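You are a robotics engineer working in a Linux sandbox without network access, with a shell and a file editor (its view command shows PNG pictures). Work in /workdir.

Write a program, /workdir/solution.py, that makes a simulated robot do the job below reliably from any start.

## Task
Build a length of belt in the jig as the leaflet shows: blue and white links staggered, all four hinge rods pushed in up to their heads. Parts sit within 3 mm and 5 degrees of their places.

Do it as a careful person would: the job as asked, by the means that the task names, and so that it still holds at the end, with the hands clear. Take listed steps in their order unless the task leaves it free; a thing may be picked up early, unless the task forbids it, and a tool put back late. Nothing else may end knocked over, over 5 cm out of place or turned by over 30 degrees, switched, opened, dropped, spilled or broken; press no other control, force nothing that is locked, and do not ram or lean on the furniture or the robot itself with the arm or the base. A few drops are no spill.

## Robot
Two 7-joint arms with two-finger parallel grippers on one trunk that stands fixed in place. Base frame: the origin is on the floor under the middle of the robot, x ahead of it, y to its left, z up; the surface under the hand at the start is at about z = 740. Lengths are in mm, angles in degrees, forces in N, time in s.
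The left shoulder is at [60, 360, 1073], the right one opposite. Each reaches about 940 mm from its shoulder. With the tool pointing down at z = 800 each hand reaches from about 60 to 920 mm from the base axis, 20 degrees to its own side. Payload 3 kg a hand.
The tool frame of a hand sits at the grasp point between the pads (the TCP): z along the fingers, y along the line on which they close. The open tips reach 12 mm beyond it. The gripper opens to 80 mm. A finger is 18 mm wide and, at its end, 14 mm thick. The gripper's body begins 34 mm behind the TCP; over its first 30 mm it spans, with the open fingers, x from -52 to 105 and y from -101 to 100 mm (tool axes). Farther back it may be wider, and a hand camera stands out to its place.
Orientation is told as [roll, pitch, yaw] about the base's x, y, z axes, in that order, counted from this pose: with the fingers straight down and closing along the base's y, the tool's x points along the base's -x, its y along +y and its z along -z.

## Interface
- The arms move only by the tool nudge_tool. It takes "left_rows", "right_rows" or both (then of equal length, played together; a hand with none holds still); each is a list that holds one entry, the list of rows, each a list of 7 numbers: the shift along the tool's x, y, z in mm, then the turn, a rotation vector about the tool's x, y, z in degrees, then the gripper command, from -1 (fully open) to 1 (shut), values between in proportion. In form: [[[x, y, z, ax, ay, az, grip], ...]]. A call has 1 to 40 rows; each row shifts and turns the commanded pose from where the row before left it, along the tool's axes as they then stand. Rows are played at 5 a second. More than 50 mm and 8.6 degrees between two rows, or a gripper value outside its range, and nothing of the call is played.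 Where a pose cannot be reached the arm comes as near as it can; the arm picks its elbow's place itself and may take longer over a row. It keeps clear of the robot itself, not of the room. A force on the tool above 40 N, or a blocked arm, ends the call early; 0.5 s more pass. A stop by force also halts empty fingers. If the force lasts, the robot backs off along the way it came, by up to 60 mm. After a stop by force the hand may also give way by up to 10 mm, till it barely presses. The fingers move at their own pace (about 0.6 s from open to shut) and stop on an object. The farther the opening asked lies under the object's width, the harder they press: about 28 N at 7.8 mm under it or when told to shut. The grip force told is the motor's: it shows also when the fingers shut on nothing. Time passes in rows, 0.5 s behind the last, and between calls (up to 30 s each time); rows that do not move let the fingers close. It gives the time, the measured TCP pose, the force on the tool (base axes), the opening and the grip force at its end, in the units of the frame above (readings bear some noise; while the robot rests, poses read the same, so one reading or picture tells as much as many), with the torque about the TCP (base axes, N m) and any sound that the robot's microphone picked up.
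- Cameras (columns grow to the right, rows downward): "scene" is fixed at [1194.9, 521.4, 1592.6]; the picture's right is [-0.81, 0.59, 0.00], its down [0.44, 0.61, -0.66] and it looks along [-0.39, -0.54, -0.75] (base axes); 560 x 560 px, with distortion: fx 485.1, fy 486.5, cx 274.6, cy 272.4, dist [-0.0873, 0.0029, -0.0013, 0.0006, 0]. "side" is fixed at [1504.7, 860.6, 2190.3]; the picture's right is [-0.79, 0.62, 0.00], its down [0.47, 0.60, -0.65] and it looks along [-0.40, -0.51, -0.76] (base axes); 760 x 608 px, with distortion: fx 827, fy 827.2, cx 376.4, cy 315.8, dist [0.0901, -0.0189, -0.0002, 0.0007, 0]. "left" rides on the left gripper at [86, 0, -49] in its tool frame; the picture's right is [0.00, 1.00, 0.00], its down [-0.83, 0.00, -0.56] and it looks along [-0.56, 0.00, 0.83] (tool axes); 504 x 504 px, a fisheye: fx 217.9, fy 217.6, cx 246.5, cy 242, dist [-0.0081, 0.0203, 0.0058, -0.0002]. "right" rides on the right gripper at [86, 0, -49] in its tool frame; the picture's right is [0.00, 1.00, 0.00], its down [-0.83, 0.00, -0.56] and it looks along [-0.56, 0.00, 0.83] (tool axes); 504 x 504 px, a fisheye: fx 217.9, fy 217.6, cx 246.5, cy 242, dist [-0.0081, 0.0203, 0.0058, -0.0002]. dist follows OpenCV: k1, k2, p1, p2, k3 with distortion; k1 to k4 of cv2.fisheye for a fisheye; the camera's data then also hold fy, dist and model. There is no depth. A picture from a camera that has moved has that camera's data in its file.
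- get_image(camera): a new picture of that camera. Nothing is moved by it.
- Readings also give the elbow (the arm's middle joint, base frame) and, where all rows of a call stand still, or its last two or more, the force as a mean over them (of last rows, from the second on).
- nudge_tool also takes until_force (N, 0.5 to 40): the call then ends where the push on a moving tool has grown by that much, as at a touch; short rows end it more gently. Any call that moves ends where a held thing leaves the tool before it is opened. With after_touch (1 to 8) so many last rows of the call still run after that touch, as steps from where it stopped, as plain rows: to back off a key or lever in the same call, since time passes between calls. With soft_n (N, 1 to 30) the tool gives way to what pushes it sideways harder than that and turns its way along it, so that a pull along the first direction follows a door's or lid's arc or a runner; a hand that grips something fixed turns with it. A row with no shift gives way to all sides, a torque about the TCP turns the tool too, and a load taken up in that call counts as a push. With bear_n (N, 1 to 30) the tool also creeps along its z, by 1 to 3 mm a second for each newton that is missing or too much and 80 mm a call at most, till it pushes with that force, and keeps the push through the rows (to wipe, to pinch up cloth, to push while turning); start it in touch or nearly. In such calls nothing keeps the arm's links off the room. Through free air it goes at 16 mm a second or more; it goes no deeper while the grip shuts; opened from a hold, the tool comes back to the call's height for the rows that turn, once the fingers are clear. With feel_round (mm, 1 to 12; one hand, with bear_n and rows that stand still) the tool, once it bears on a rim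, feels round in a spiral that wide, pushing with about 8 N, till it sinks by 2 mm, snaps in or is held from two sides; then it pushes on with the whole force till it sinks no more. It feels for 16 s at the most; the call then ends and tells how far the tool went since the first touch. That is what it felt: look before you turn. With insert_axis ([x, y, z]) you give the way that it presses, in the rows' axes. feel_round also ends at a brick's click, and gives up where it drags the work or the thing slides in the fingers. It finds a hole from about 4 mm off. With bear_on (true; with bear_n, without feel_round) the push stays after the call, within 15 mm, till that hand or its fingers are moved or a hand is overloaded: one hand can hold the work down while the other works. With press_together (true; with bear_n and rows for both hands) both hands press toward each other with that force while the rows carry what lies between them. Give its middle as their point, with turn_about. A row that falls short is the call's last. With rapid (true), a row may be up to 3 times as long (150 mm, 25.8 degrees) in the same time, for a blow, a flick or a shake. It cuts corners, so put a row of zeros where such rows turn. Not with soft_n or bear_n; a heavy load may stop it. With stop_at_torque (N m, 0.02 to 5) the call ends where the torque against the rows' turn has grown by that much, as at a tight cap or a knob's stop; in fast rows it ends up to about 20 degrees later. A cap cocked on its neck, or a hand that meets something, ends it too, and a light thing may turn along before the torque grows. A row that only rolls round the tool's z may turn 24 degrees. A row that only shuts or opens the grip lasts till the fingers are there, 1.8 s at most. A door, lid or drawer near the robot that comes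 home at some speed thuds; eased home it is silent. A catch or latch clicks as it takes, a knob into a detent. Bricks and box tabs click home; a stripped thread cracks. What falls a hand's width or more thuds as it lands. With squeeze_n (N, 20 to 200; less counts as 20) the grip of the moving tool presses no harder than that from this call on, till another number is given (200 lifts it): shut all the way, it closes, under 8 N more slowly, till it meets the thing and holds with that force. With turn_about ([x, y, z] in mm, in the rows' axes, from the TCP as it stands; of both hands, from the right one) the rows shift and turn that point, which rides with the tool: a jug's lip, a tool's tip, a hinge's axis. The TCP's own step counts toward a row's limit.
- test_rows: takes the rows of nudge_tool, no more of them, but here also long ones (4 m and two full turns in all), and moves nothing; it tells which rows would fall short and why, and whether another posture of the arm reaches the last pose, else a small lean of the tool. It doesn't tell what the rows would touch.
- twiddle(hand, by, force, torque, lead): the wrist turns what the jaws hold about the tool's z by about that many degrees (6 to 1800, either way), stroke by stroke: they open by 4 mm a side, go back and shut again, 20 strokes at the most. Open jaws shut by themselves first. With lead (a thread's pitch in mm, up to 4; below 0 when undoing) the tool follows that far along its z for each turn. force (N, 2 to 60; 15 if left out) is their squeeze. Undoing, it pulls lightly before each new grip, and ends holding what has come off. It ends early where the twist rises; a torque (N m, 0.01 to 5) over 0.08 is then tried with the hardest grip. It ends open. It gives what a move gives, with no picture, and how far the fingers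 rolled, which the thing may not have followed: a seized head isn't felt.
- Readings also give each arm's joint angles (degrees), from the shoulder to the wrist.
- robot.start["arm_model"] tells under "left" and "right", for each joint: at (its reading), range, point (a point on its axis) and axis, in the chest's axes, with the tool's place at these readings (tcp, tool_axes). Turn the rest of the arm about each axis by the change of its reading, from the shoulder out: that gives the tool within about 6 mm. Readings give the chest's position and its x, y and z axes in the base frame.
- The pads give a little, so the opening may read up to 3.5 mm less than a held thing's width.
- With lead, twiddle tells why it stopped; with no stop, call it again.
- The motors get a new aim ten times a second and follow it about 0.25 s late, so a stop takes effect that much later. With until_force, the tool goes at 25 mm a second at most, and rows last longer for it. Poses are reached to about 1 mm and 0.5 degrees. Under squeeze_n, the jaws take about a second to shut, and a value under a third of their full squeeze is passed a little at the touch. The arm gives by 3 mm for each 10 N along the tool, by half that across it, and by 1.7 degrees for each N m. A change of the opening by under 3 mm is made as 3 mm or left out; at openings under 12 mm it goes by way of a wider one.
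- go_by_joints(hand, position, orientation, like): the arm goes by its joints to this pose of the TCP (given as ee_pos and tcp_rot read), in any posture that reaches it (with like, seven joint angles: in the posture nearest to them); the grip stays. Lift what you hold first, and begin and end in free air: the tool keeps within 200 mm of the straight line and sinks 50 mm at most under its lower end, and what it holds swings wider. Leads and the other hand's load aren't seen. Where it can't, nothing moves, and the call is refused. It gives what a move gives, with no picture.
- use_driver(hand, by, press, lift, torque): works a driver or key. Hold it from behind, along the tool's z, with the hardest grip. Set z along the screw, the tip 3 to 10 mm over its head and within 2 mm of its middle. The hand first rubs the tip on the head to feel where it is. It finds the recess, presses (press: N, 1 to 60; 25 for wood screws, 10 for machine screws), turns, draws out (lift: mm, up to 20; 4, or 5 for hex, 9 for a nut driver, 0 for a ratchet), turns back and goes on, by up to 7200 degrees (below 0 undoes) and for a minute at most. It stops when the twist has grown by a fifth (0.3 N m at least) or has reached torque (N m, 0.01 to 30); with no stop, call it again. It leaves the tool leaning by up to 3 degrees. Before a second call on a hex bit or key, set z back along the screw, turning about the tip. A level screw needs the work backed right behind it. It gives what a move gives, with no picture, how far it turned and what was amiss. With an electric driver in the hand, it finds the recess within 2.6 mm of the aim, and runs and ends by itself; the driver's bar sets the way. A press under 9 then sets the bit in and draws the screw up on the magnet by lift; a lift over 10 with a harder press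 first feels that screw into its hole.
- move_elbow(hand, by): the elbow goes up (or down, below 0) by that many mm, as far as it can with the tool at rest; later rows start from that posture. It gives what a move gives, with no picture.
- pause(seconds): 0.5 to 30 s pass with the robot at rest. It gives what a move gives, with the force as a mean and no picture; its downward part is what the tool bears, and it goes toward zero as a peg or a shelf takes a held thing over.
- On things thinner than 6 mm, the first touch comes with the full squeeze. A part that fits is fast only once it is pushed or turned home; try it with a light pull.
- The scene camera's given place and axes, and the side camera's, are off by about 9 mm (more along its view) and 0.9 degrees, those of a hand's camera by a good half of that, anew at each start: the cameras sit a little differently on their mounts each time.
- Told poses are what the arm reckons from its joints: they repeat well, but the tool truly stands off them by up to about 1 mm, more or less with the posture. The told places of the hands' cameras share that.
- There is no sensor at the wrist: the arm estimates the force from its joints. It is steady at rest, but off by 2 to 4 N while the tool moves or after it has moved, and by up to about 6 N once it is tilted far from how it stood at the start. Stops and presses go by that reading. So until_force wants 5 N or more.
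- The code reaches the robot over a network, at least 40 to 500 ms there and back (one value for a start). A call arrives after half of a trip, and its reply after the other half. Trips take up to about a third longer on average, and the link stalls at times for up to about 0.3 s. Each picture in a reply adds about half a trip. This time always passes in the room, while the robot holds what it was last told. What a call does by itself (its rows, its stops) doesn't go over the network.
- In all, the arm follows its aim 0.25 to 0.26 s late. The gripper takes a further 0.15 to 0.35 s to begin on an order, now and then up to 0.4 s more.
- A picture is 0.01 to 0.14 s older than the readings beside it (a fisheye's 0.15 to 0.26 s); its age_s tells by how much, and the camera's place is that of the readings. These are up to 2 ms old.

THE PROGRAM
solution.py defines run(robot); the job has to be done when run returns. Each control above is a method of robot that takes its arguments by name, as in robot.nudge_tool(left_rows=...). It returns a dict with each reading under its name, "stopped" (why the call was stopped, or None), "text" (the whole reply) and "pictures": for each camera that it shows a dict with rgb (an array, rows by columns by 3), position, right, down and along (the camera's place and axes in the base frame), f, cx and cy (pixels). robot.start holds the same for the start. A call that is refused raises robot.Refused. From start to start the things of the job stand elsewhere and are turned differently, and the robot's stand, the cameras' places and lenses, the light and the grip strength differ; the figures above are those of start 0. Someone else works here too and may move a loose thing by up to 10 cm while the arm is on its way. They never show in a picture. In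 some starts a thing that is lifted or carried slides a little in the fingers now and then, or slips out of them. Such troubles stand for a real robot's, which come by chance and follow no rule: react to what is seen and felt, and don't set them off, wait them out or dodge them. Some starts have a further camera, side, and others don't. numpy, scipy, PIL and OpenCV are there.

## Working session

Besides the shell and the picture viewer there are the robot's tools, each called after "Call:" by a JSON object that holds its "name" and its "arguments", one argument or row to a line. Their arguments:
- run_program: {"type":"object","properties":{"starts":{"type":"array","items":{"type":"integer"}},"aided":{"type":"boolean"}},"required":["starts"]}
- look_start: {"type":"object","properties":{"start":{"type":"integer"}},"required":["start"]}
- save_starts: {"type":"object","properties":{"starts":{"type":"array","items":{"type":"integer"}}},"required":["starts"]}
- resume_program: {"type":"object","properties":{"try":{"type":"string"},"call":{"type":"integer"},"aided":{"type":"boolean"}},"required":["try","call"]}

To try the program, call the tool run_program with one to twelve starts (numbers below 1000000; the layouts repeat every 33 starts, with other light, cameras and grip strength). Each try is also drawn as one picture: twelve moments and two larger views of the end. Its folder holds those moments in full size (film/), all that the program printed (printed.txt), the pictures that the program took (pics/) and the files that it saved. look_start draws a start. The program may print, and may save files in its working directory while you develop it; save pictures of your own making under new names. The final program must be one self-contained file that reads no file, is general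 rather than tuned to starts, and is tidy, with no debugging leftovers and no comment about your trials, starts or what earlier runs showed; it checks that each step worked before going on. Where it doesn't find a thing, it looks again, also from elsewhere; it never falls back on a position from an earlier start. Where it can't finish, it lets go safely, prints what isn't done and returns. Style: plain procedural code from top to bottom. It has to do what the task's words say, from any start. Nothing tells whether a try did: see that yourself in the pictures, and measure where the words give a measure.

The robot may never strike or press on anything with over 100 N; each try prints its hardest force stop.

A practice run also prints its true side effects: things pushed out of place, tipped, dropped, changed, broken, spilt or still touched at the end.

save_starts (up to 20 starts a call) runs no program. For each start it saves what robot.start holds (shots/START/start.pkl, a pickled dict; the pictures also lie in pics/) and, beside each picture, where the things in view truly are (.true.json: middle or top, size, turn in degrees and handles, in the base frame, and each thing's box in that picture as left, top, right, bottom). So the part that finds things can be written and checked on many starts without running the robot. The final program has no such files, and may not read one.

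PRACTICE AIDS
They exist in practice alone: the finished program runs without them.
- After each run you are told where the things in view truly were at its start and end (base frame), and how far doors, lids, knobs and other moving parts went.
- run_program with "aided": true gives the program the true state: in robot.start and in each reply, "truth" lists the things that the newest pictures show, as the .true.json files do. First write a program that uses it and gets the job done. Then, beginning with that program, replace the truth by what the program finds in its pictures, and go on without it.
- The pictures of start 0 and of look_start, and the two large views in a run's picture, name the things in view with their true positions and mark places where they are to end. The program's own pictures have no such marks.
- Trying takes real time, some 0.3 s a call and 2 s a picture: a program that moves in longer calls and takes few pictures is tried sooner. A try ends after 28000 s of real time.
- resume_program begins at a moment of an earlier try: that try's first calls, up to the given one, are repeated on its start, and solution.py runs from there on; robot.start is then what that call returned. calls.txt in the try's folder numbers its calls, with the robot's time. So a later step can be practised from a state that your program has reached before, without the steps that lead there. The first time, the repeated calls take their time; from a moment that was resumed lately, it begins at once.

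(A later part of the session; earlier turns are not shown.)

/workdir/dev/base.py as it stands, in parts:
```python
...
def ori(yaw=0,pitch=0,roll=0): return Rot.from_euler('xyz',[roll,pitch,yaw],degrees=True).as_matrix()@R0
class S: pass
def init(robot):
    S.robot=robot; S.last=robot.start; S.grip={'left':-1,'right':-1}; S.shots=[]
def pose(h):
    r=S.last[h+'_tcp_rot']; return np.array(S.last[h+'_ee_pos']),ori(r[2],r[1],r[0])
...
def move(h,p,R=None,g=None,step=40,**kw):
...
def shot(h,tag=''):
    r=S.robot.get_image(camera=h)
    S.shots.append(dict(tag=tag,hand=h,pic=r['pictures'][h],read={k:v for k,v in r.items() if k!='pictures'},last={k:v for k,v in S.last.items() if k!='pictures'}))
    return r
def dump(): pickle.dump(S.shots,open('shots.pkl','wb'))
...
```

View /workdir/v/a.png

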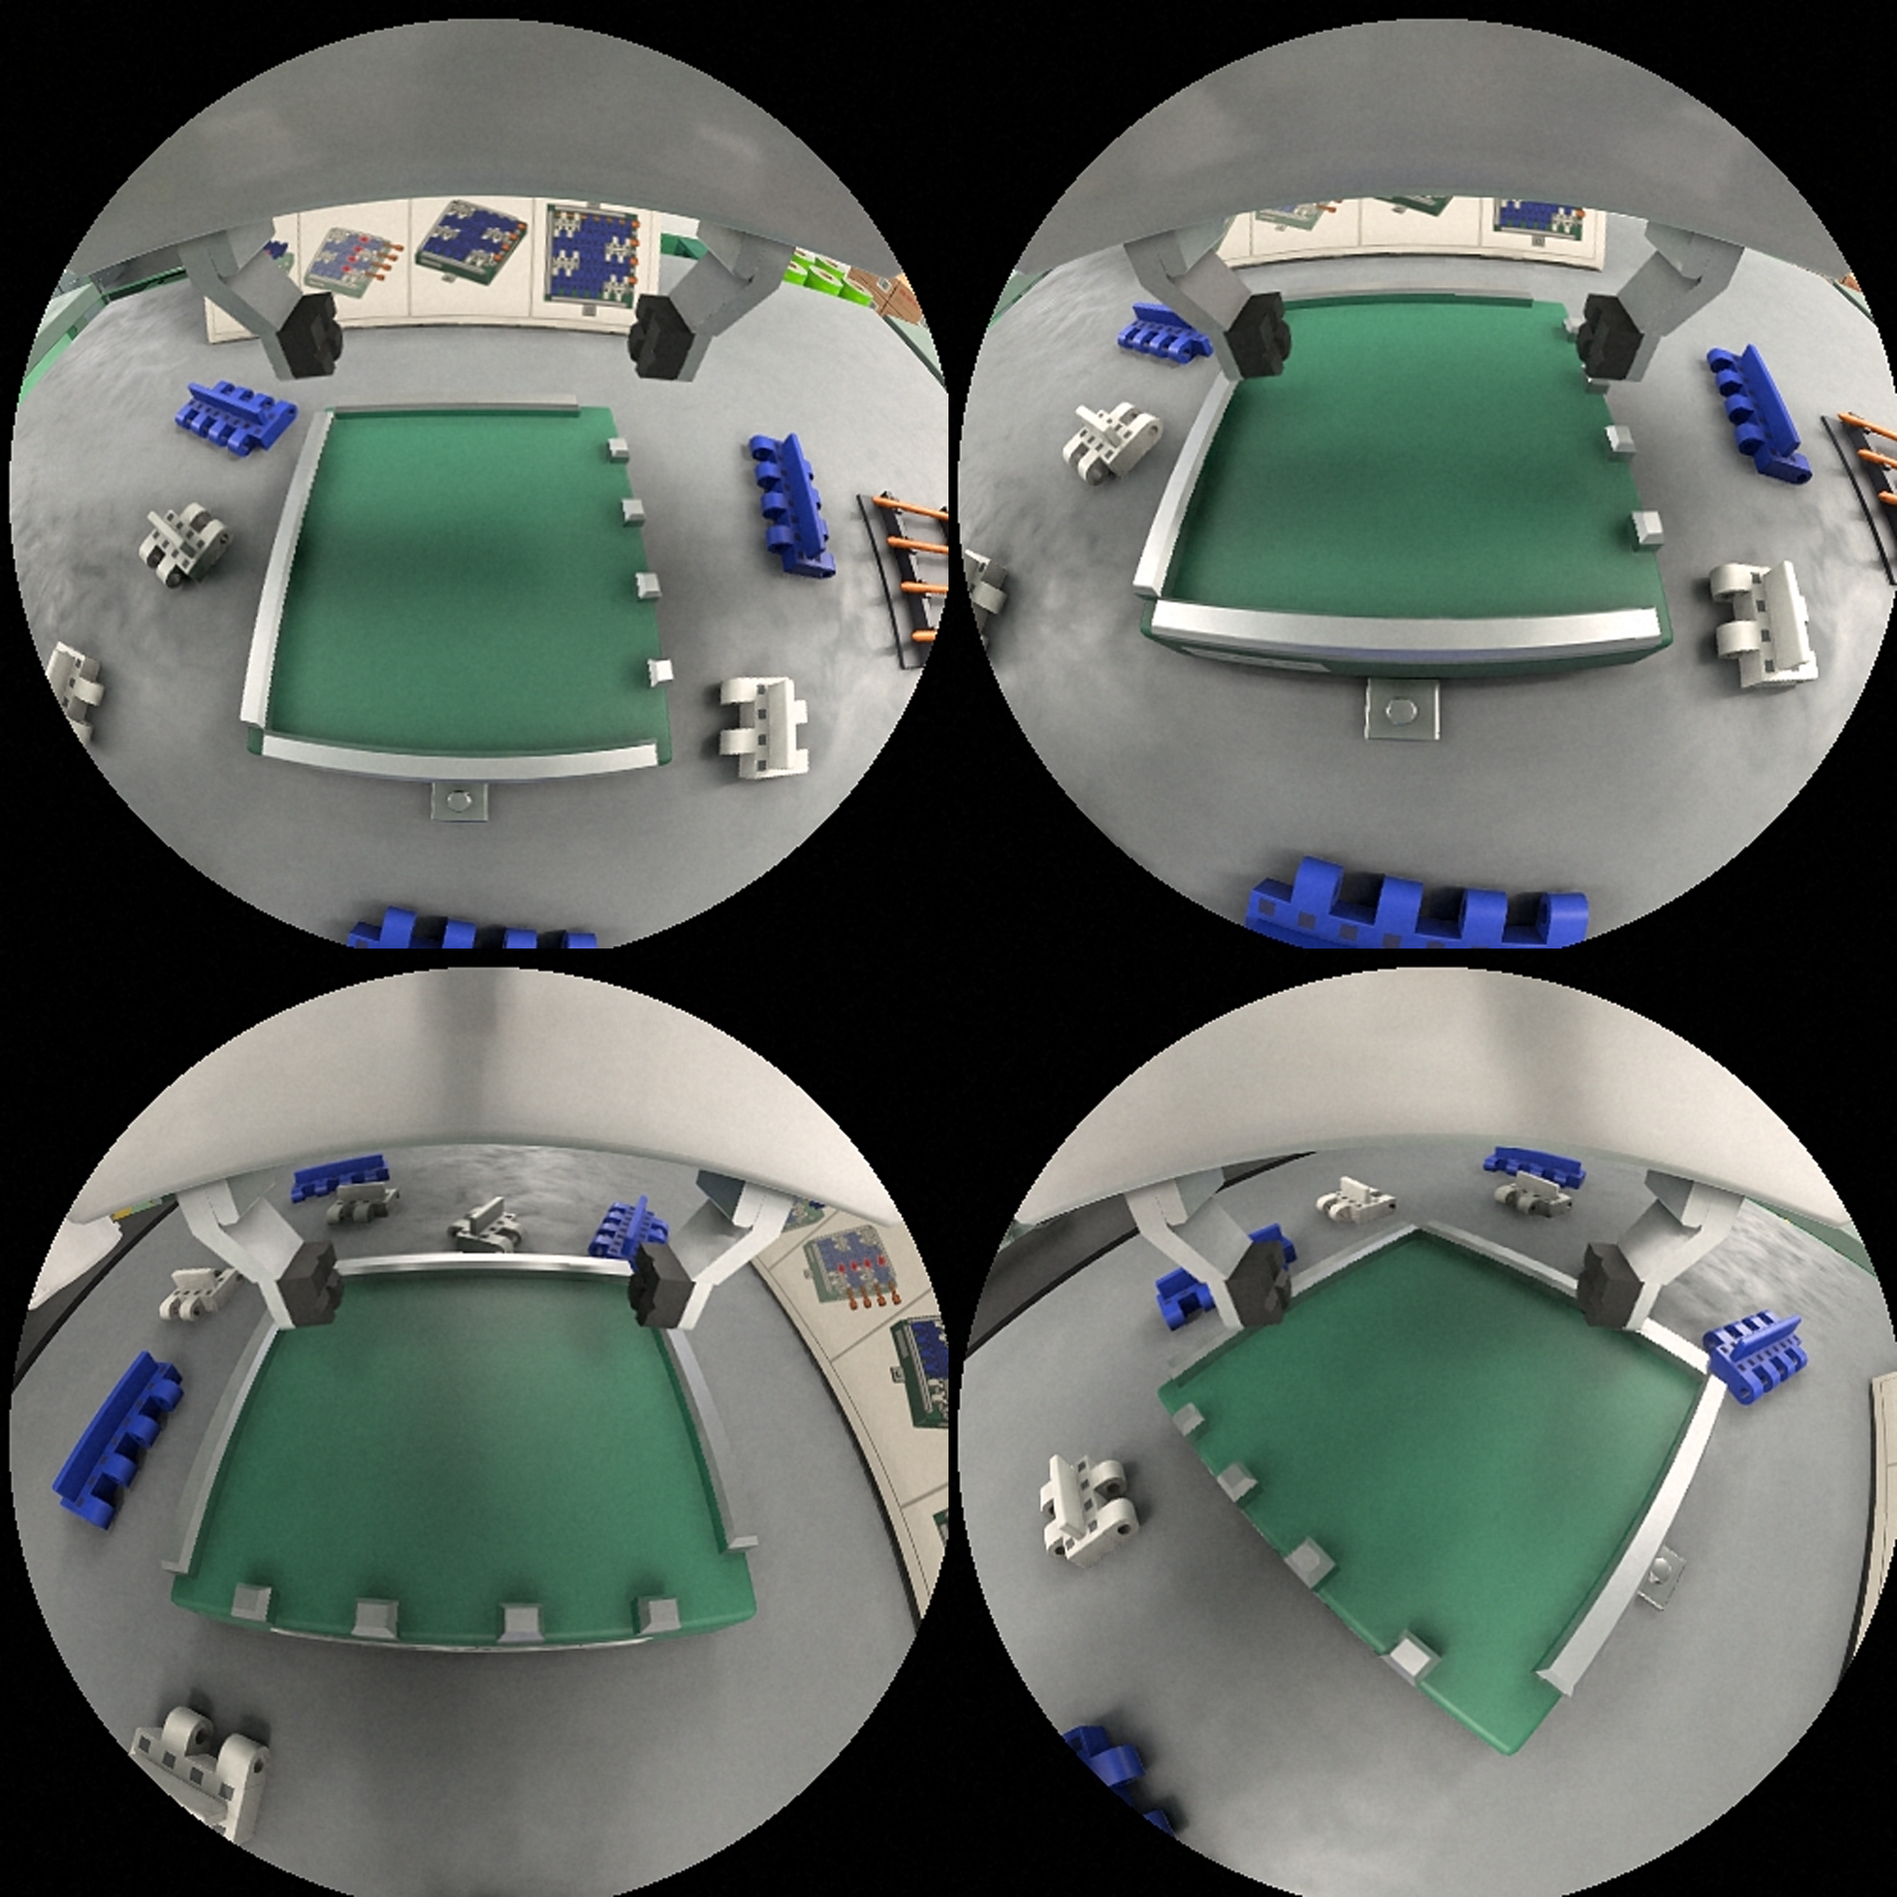

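View /workdir/v/b.png

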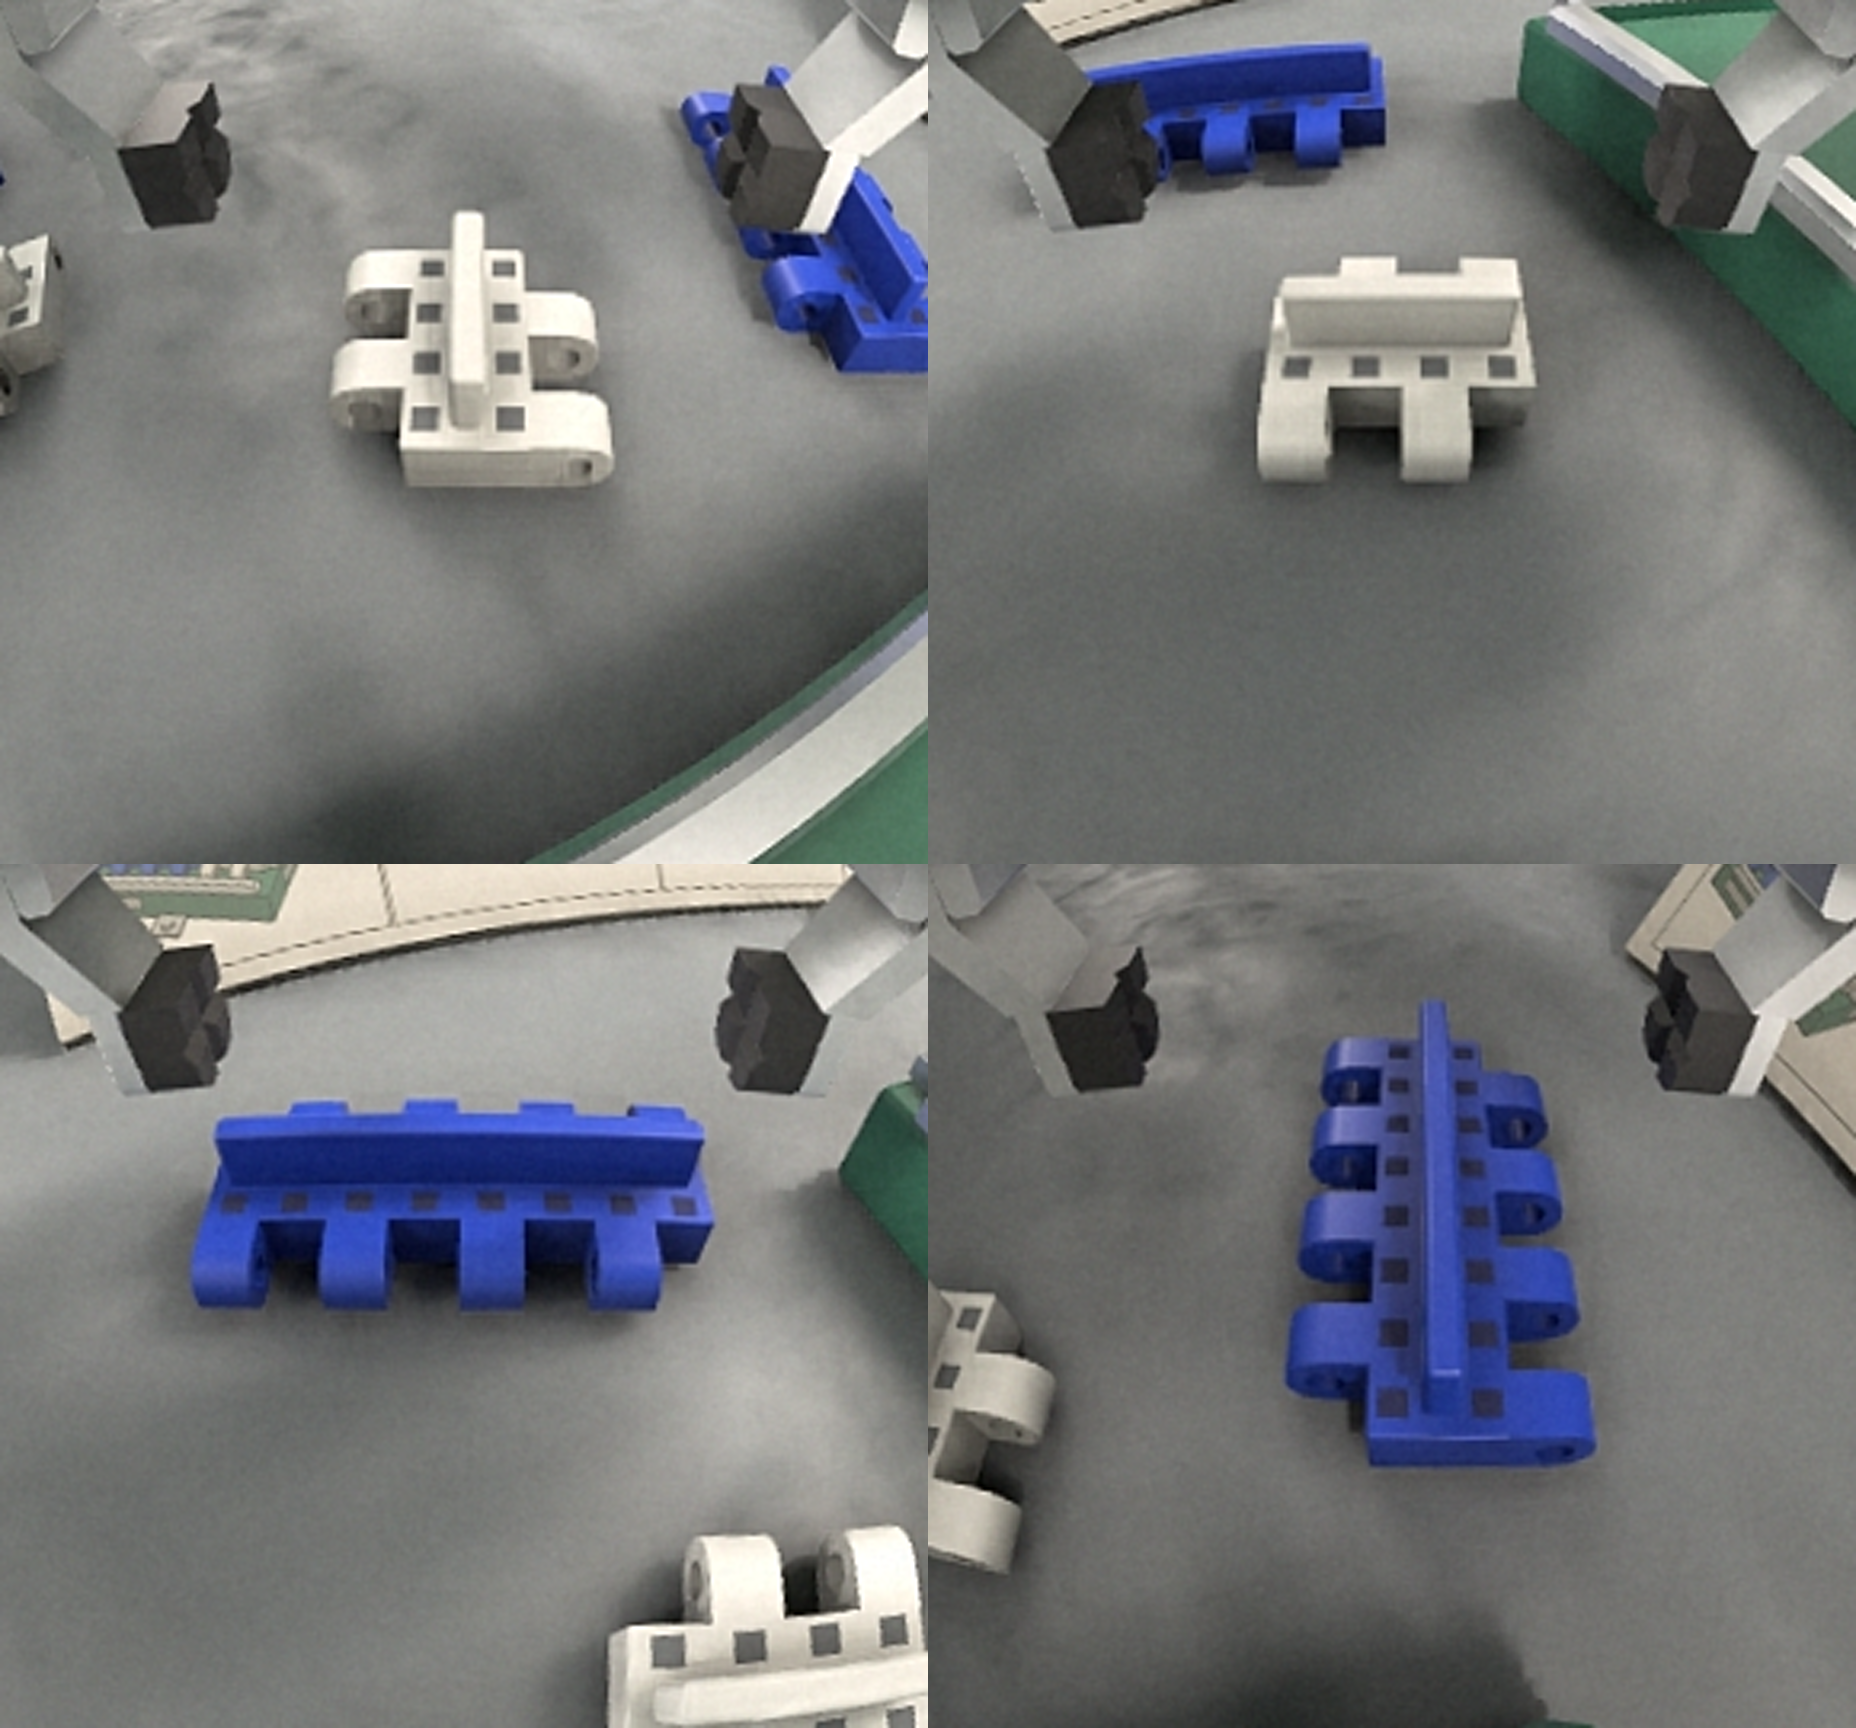

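View /workdir/v/c.png

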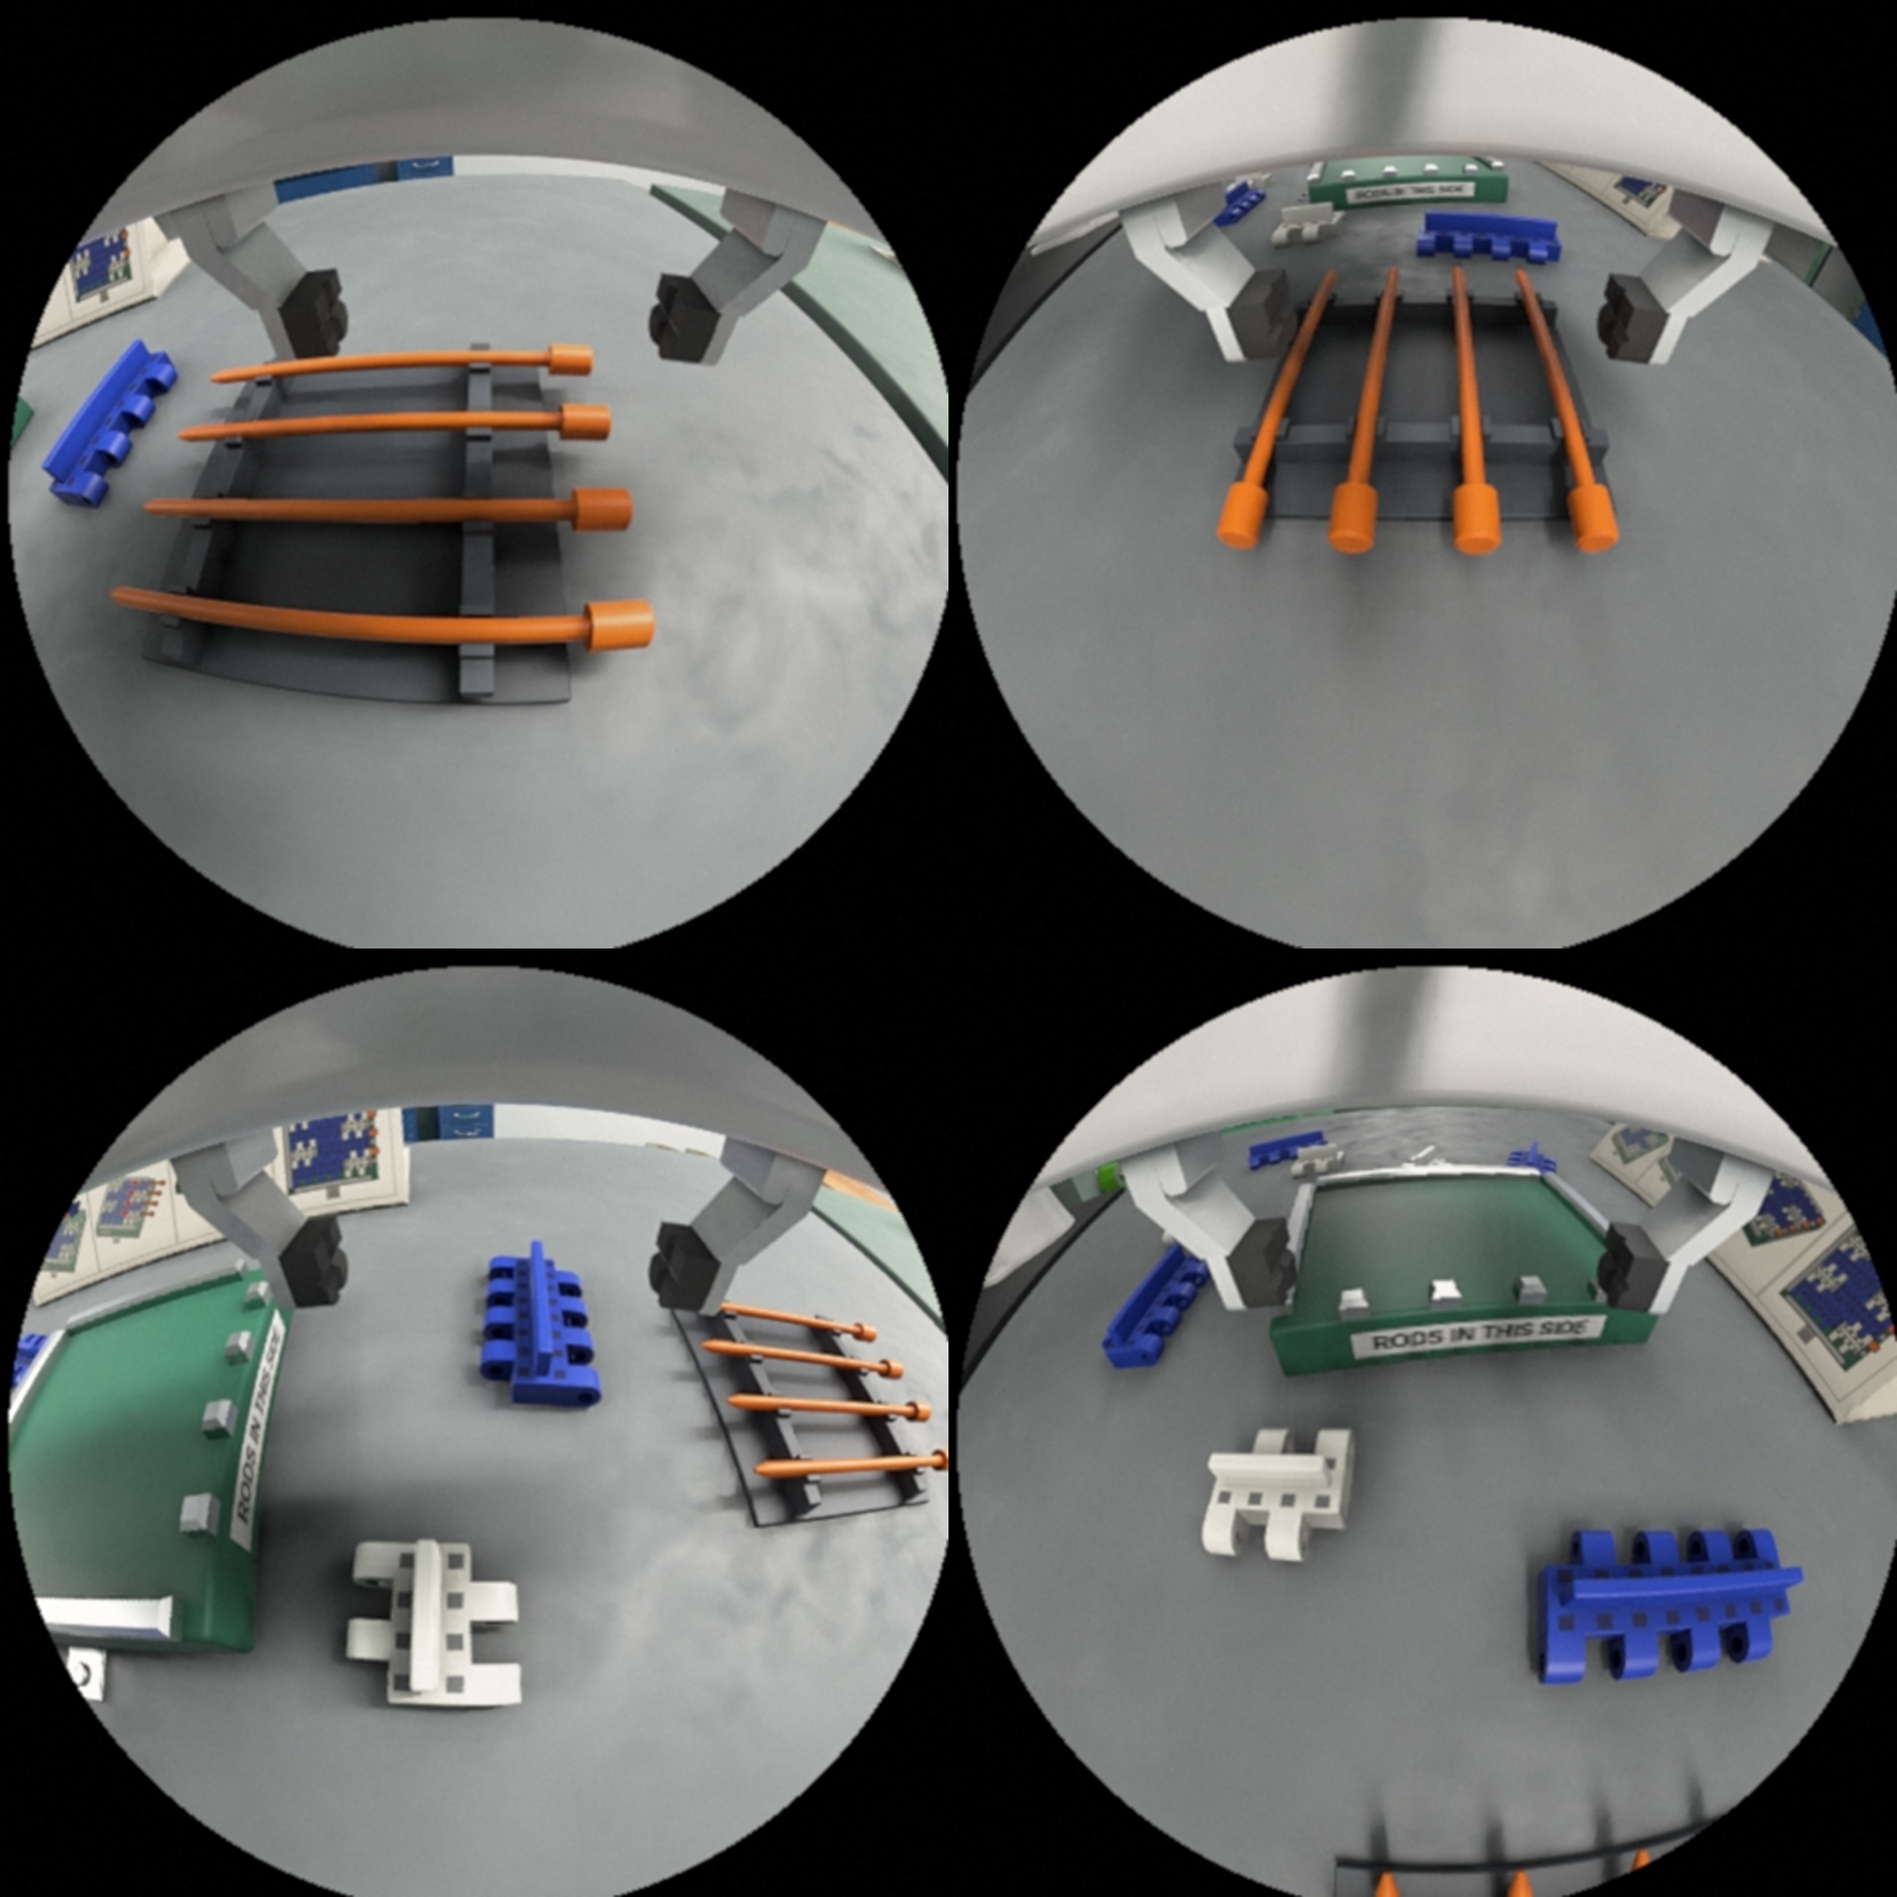

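View /workdir/v/d.png

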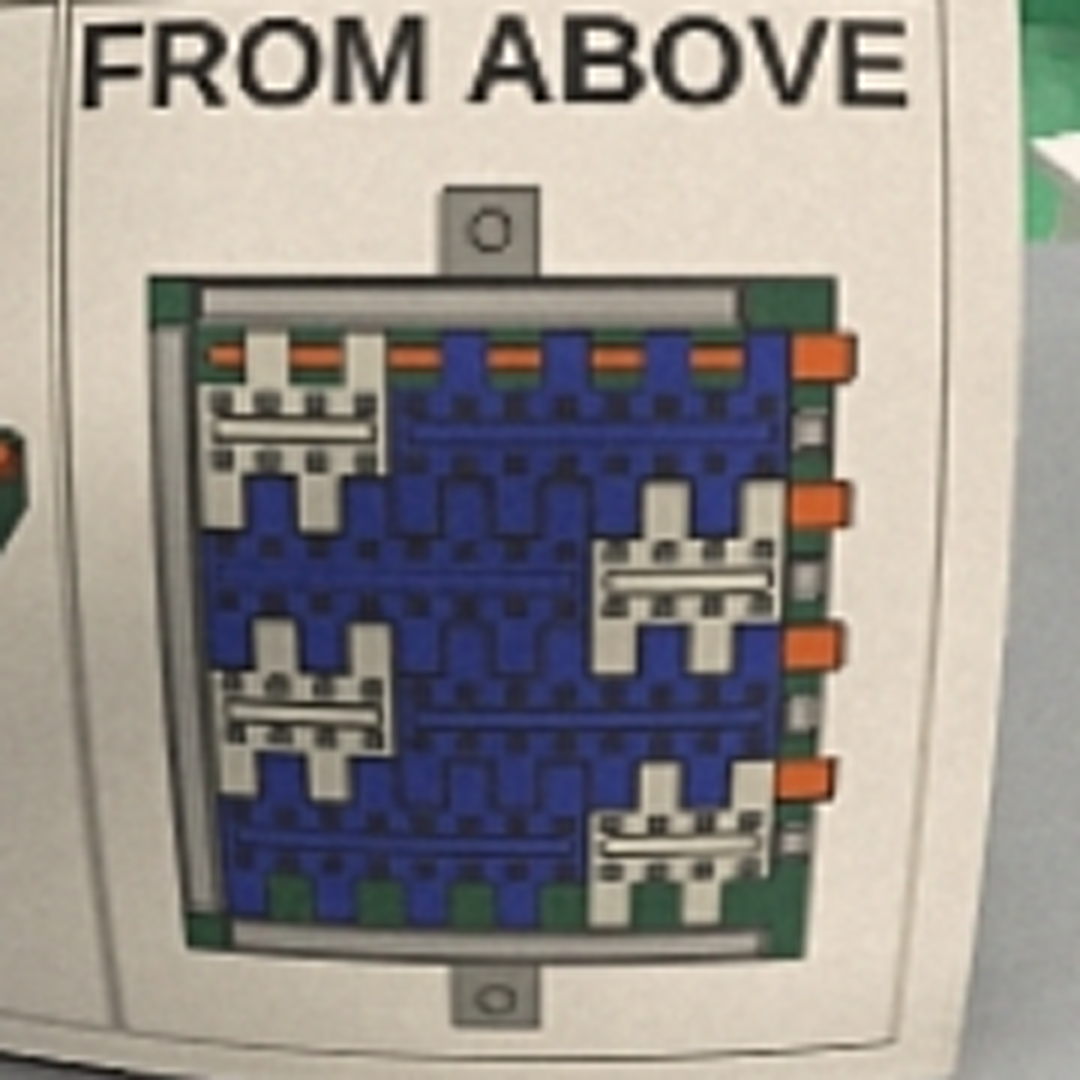

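```bash
cd /workdir/dev; cat > /tmp/t.py <<'E'
import sys; sys.path.insert(0,'/workdir/dev')
from base import *
sh=pickle.load(open('../runs/004_start4/shots.pkl','rb'))
print(sh[3]['read']['text'], sh[3]['read']['taken'])
def rel(p,l,h):
    r=l[h+'_tcp_rot']; R=ori(r[2],r[1],r[0]); t=np.array(l[h+'_ee_pos'])
    C=np.array([p['right'],p['down'],p['along']]).T
    return np.round(R.T@(p['position']-t),2),np.round((R.T@C)[:,2],4),np.round((R.T@C)[:,0],4),p['age_s']
for s in sh: print(s['hand'],*rel(s['pic'],s['last'],s['hand']))
for k in range(8):
    d=pickle.load(open(f'../shots/{k}/start.pkl','rb'))
    for h in('left','right'): print(k,h,*rel(d['pictures'][h],d,h))
E
python3 /tmp/t.py
```

```text
taken 
left [ 86.7   0.  -48.3] [-5.620e-01  7.000e-04  8.271e-01] [0.0011 1.     0.    ] 0.219
left [ 87.31  -1.09 -47.86] [-0.5628 -0.0011  0.8266] [-6.e-04  1.e+00  8.e-04] 0.229
left [ 8.675e+01 -3.000e-02 -4.872e+01] [-5.616e-01  6.000e-04  8.274e-01] [ 2.e-04  1.e+00 -4.e-04] 0.221
left [ 86.47  -0.26 -48.9 ] [-0.5625  0.0011  0.8268] [ 7.e-04  1.e+00 -9.e-04] 0.222
left [ 86.57  -0.15 -48.95] [-5.614e-01  2.000e-04  8.276e-01] [6.e-04 1.e+00 0.e+00] 0.243
left [ 86.39  -0.44 -49.11] [-5.618e-01  8.000e-04  8.272e-01] [ 1.1e-03  1.0e+00 -3.0e-04] 0.223
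left [ 87.31  -0.71 -48.96] [-0.5609 -0.0022  0.8279] [-8.e-04  1.e+00  2.e-03] 0.238
left [ 86.92  -0.23 -48.5 ] [-0.5605  0.0013  0.8282] [ 6.000e-04  9.999e-01 -1.100e-03] 0.218
left [ 86.59  -0.73 -48.68] [-0.5609  0.001   0.8278] [ 1.1e-03  1.0e+00 -5.0e-04] 0.239
left [ 86.44  -1.54 -48.94] [-0.5617  0.0009  0.8273] [ 3.e-04  1.e+00 -9.e-04] 0.22
left [ 85.92  -0.55 -48.05] [-0.5609 -0.0022  0.8279] [-0.0011  1.      0.002 ] 0.222
left [ 86.73  -0.62 -48.4 ] [-5.606e-01  4.000e-04  8.282e-01] [ 4.e-04  1.e+00 -3.e-04] 0.224
left [ 86.31   0.91 -48.25] [-5.622e-01 -2.000e-04  8.270e-01] [-5.e-04  1.e+00 -2.e-04] 0.22
left [ 85.86   0.6  -48.65] [-5.624e-01  5.000e-04  8.270e-01] [ 4.000e-04  9.999e-01 -3.000e-04] 0.243
left [ 85.74   0.72 -48.75] [-5.622e-01  2.000e-04  8.270e-01] [ 3.0000e-04  1.0001e+00 -1.0000e-04] 0.235
left [ 86.54   0.29 -48.1 ] [-0.5634  0.002   0.8262] [ 2.6e-03  1.0e+00 -8.0e-04] 0.214
left [ 86.31  -0.61 -48.55] [-0.5625  0.0009  0.8268] [2.8e-03 1.0e+00 7.0e-04] 0.242
left [ 87.     0.18 -48.45] [-0.5633  0.0009  0.8263] [1.7000e-03 1.0001e+00 1.0000e-04] 0.216
left [ 86.42   0.25 -48.45] [-0.5617 -0.001   0.8273] [-1.2e-03  1.0e+00  5.0e-04] 0.231
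right [ 85.22  -0.4  -49.35] [-5.611e-01 -1.000e-04  8.277e-01] [4.e-04 1.e+00 4.e-04] 0.174
right [ 85.2  -0.5 -49.3] [-0.5621 -0.001   0.827 ] [-6.e-04  1.e+00  9.e-04] 0.177
right [ 86.22  -0.82 -49.25] [-0.562  -0.0009  0.8271] [-1.400e-03  9.999e-01  1.000e-04] 0.169
right [ 85.42  -0.16 -49.35] [-0.5624  0.0026  0.8269] [ 0.0029  1.     -0.001 ] 0.171
right [ 86.52  -0.28 -49.56] [-5.615e-01 -7.000e-04  8.275e-01] [-1.5000e-03  1.0001e+00 -2.0000e-04] 0.186
0 left [ 85.38   0.1  -48.15] [-5.630e-01 -7.000e-04  8.264e-01] [-5.e-04  1.e+00  6.e-04] 0.205
0 right [ 87.22   0.85 -49.45] [-5.627e-01 -2.000e-04  8.267e-01] [-9.e-04  1.e+00 -4.e-04] 0.156
1 left [ 85.5  -0.5 -48.4] [-0.561   0.0011  0.8278] [-4.0e-04  1.0e+00 -1.6e-03] 0.185
1 right [ 85.4   1.1 -49.2] [-0.5617  0.0011  0.8273] [-1.0e-04  1.0e+00 -1.4e-03] 0.18
2 left [ 8.53e+01 -5.00e-02 -4.81e+01] [-5.614e-01  8.000e-04  8.276e-01] [1.7e-03 1.0e+00 2.0e-04] 0.2
2 right [ 86.4   0.5 -49.2] [-0.5616  0.0012  0.8274] [2.3e-03 1.0e+00 2.0e-04] 0.23
3 left [ 85.6   0.5 -48.2] [-5.621e-01 -6.000e-04  8.270e-01] [-1.7e-03  1.0e+00 -5.0e-04] 0.252
3 right [ 8.701e+01  5.000e-02 -4.945e+01] [-0.5616 -0.0013  0.8274] [-2.6e-03  1.0e+00 -1.0e-04] 0.17
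4 left [ 86.7  -0.1 -48.3] [-5.621e-01  4.000e-04  8.271e-01] [8.e-04 1.e+00 1.e-04] 0.215
4 right [ 85.08  -0.66 -49.15] [-5.616e-01 -1.000e-04  8.273e-01] [9.e-04 1.e+00 6.e-04] 0.171
5 left [ 85.1    0.56 -48.3 ] [-5.616e-01 -2.000e-04  8.274e-01] [-2.e-04  1.e+00  2.e-04] 0.195
5 right [ 87.3   0.6 -49.2] [-5.614e-01 -1.000e-04  8.276e-01] [-1.e-04  1.e+00  1.e-04] 0.229
6 left [ 85.3   0.2 -48.2] [-0.5623 -0.002   0.8269] [-0.0013  1.      0.0015] 0.245
6 right [ 86.7   0.9 -49.2] [-0.5614 -0.0018  0.8276] [-0.0018  1.      0.001 ] 0.238
7 left [ 85.1   0.6 -47.3] [-0.5636 -0.0015  0.8261] [-2.1e-03  1.0e+00  4.0e-04] 0.239
7 right [ 86.99  -0.65 -49.05] [-0.5644 -0.0011  0.8255] [-1.6e-03  1.0e+00  1.0e-04] 0.219
```

```bash
cd /workdir; cat dev/base.py > solution.py; cat >> solution.py <<'E'
def still(h,n=2,g=None):
    if g is not None:S.grip[h]=g
    S.last=S.robot.nudge_tool(**{h+'_rows':[[[0,0,0,0,0,0,S.grip[h]]]*n]})
    print('  still',S.last[h+'_ee_pos'],S.last[h+'_tcp_rot'],S.last[h+'_wrist_force'],S.last[h+'_opening'],S.last[h+'_grasp_force'],S.last['clock'])
def step(h,d,r=(0,0,0),n=1,**kw):
    p,R=pose(h)
    S.last=S.robot.nudge_tool(**{h+'_rows':[[[*map(float,R.T@np.array(d)/n),*r,S.grip[h]]]*n]},**kw)
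    print('  step',d,r,np.round(pose(h)[0]-p,2),S.last[h+'_ee_pos'],S.last[h+'_tcp_rot'],S.last[h+'_wrist_force'],S.last['stopped'],S.last['clock'])
def run(robot):
    init(robot)
    h='left'
    move(h,[600,252,830],ori(0)); still(h); still(h,5)
    for d in ([.2,0,0],[.2,0,0],[.2,0,0],[-.2,0,0],[-.2,0,0],[0,.3,0],[0,.3,0],[0,-.6,0],[0,0,.3],[0,0,-.3],[1,0,0],[0,1,0],[0,0,1]):
        step(h,d); still(h,1)
    for r in (.2,.2,-.4): step(h,[0,0,0],(0,0,r))
    # links
    for c,tag,ys in (((599,252),'short',(63,18,-27,-72,-117)),((707,258),'long',(-114,-69,-24,21,66))):
        for y in ys:
            for back,z in ((-30,785),(0,785)):
                R=ori(y); p=np.array([*c,z])+R[:,0]*back
                move(h,p,R); still(h); shot(h,tag)
    move(h,[650,200,850],ori(0))
    for p,y in(((600,70,860),0),((540,70,800),0),((620,70,800),0),((680,70,800),0),((620,90,850),-45),((600,70,860),-90),((600,20,800),-90),((600,90,800),-90),((600,70,860),45),((600,70,860),90),((600,30,800),90),((600,90,800),90),((600,150,800),90)):
        move(h,p,ori(y)); still(h); shot(h,'jig')
    move(h,[600,70,800],ori(0),1); still(h)
    step(h,[0,0,-40],n=20,until_force=6); still(h,3); step(h,[0,0,1]); still(h,3);step(h,[0,0,1]); still(h,3);step(h,[0,0,1]); still(h,3)
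    move(h,[600,70,830]); move(h,[600,330,830]); move(h,[600,330,775])
    step(h,[0,0,-40],n=20,until_force=6); still(h,3); step(h,[0,0,1]); still(h,3);step(h,[0,0,1]); still(h,3);step(h,[0,0,1]); still(h,3)
    move(h,[600,330,830])
    move(h,[599,252,830],ori(63),0.25); move(h,[599,252,768]); still(h); shot(h,'pre'); still(h,3,1); shot(h,'held'); move(h,[599,252,800]); still(h); shot(h,'held')
    move(h,[599,252,768.5]); still(h,3,0.6); shot(h,'rel'); move(h,[599,252,830])
    move(h,[707,258,830],ori(66),0.25); move(h,[707,258,768]); still(h); shot(h,'pre'); still(h,3,1); shot(h,'held'); move(h,[707,258,800]); still(h); shot(h,'held')
    move(h,[707,258,768.5]); still(h,3,0.6); shot(h,'rel'); move(h,[707,258,830])
    move(h,[550,300,1000],ori(0))
    h='right'
    for p,y in(((560,-280,850),-10),((560,-330,790),-10),((560,-240,790),-10),((560,-300,810),35),((560,-330,790),80),((560,-260,790),80),((560,-280,810),-55),((560,-280,810),-100)):
        move(h,p,ori(y)); still(h); shot(h,'rod')
    dump()
E
```

```text
(no output)
```

Call:
{"name": "run_program", "arguments": {
  "starts": [4]
}}

```text
start 4: the program ran to its end; ended at 206 s after 205 calls; force stops 1, the hardest at 75 N; side effects: none; picture: runs/005_start4/film.png
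truly, at the start (base frame, mm): long belt link middle [399.0, 76.0, 754.0], turned 80.0 degrees; short belt link middle [393.0, 203.0, 754.0], turned 168.0 degrees; long belt link middle [449.0, 398.0, 754.0], turned 14.0 degrees; short belt link middle [494.0, 316.0, 754.0], turned 174.0 degrees; long belt link middle [707.0, 258.0, 754.0], turned -114.0 degrees; short belt link middle [599.0, 252.0, 754.0], turned 63.0 degrees; long belt link middle [630.0, -134.0, 754.0], turned 167.0 degrees; short belt link middle [499.0, -69.0, 754.0], turned 171.0 degrees; hinge rod middle [510.0, -275.0, 759.0], turned -100.0 degrees; hinge rod middle [543.0, -281.0, 759.0], turned -100.0 degrees; hinge rod middle [577.0, -286.0, 759.0], turned -100.0 degrees; hinge rod middle [610.0, -292.0, 759.0], turned -100.0 degrees; rod rest middle [561.0, -278.0, 750.0], turned -100.0 degrees; belt leaflet middle [907.0, 129.0, 873.0], turned -92.0 degrees
truly, at the end (base frame, mm): long belt link middle [399.0, 76.0, 754.0], turned 80.0 degrees; short belt link middle [393.0, 203.0, 754.0], turned 168.0 degrees; long belt link middle [449.0, 398.0, 754.0], turned 14.0 degrees; short belt link middle [494.0, 316.0, 754.0], turned 174.0 degrees; long belt link middle [685.0, 267.0, 754.0], turned -117.0 degrees; short belt link middle [599.0, 252.0, 754.0], turned 63.0 degrees; long belt link middle [630.0, -134.0, 754.0], turned 167.0 degrees; short belt link middle [499.0, -69.0, 754.0], turned 171.0 degrees; hinge rod middle [510.0, -275.0, 759.0], turned -100.0 degrees; hinge rod middle [543.0, -281.0, 759.0], turned -100.0 degrees; hinge rod middle [577.0, -286.0, 759.0], turned -100.0 degrees; hinge rod middle [610.0, -292.0, 759.0], turned -100.0 degrees; rod rest middle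 [561.0, -278.0, 750.0], turned -100.0 degrees; belt leaflet middle [907.0, 129.0, 873.0], turned -92.0 degrees
ove left [707 258 768] -> [706.6 258.3 768.1] err [-0.4  0.3  0.1] [ 0.01 -0.22  0.  ] None 169.3 []
  still [706.4, 258.4, 768.1] [0.1, 0.0, 65.8] [1.0, -1.6, 0.5] 30.4 0.0 170.3
  still [706.4, 258.4, 768.0] [0.1, 0.0, 65.8] [0.9, -1.6, 0.6] 5.6 21.3 172.4
move left [707 258 800] -> [707.5 257.8 800. ] err [ 0.5 -0.2  0. ] [-0.05  0.13 -0.  ] None 173.5 []
  still [707.5, 257.7, 800.3] [0.1, 0.0, 65.8] [0.9, -0.4, -0.3] 0.0 15.3 174.1
move left [707.  258.  768.5] -> [707.7 257.6 780. ] err [ 0.7 -0.4 11.5] [0.08 0.18 0.  ] stopped in row 1 (left hand): the force on the tool passed its limit at 75 N (the readings are from after the stop); the commanded pose is now the measured one 175.4 []
  still [707.8, 257.5, 779.9] [0.4, 0.0, 65.8] [1.1, 0.4, 4.5] 15.9 0.2 177.1
move left [707 258 830] -> [707.  258.2 828.6] err [ 0.   0.2 -1.4] [-0.04 -0.09  0.  ] None 178.4 []
move left [ 550  300 1000] -> [549.2 299.8 999.9] err [-0.8 -0.2 -0.1] [ 0.1 -0.3 -0.2] None 180.9 []
move right [ 560 -280  850] -> [ 559.4 -279.9  850.3] err [-0.6  0.1  0.3] [ 0.   0.  -0.1] None 182.5 []
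  still [559.5, -280.1, 850.5] [-0.1, 0.1, -10.1] [0.1, 1.4, 0.3] 80.0 0.1 183.6
move right [ 560 -330  790] -> [ 560.7 -329.9  789.8] err [ 0.7  0.1 -0.2] [ 0.02  0.1  -0.1 ] None 184.9 []
  still [560.5, -330.0, 789.7] [-0.1, 0.0, -10.1] [-0.7, 0.8, 0.2] 80.0 0.1 186.0
move right [ 560 -240  790] -> [ 560.  -240.2  790.5] err [ 0.  -0.2  0.5] [-0.08  0.12  0.2 ] None 187.5 []
  still [559.9, -239.8, 790.6] [0.0, 0.1, -9.7] [-1.7, -0.3, 1.1] 80.0 0.0 188.6
move right [ 560 -300  810] -> [ 559.4 -300.3  809. ] err [-0.6 -0.3 -1. ] [ 0.17 -0.25  0.  ] None 190.8 []
  still [559.3, -300.0, 809.0] [0.0, -0.3, 35.0] [0.6, 1.3, 0.3] 80.0 0.0 191.8
move right [ 560 -330  790] -> [ 560.2 -330.2  790.4] err [ 0.2 -0.2  0.4] [ 0.08 -0.12 -0.1 ] None 194.0 []
  still [560.1, -330.3, 790.5] [-0.1, -0.1, 79.7] [-1.0, 1.6, -0.1] 80.0 0.0 195.0
move right [ 560 -260  790] -> [ 559.2 -260.4  789.5] err [-0.8 -0.4 -0.5] [-0.12 -0.08  0.1 ] None 196.4 []
  still [559.3, -260.0, 789.0] [-0.1, 0.1, 80.1] [-0.4, 0.6, -0.5] 80.0 0.0 197.5
move right [ 560 -280  810] -> [ 560.9 -280.   809.1] err [ 0.9  0.  -0.9] [-0.2   0.11 -0.1 ] None 201.8 []
  still [560.8, -280.2, 809.4] [-0.2, 0.0, -55.0] [1.0, -0.5, -0.5] 80.0 0.1 202.8
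move right [ 560 -280  810] -> [ 560.  -279.6  810.1] err [0.  0.4 0.1] [0.13 0.18 0.  ] None 204.9 []
  still [560.1, -279.7, 810.2] [-0.2, 0.1, -99.7] [0.4, 0.3, -1.1] 80.0 0.1 206.0
```

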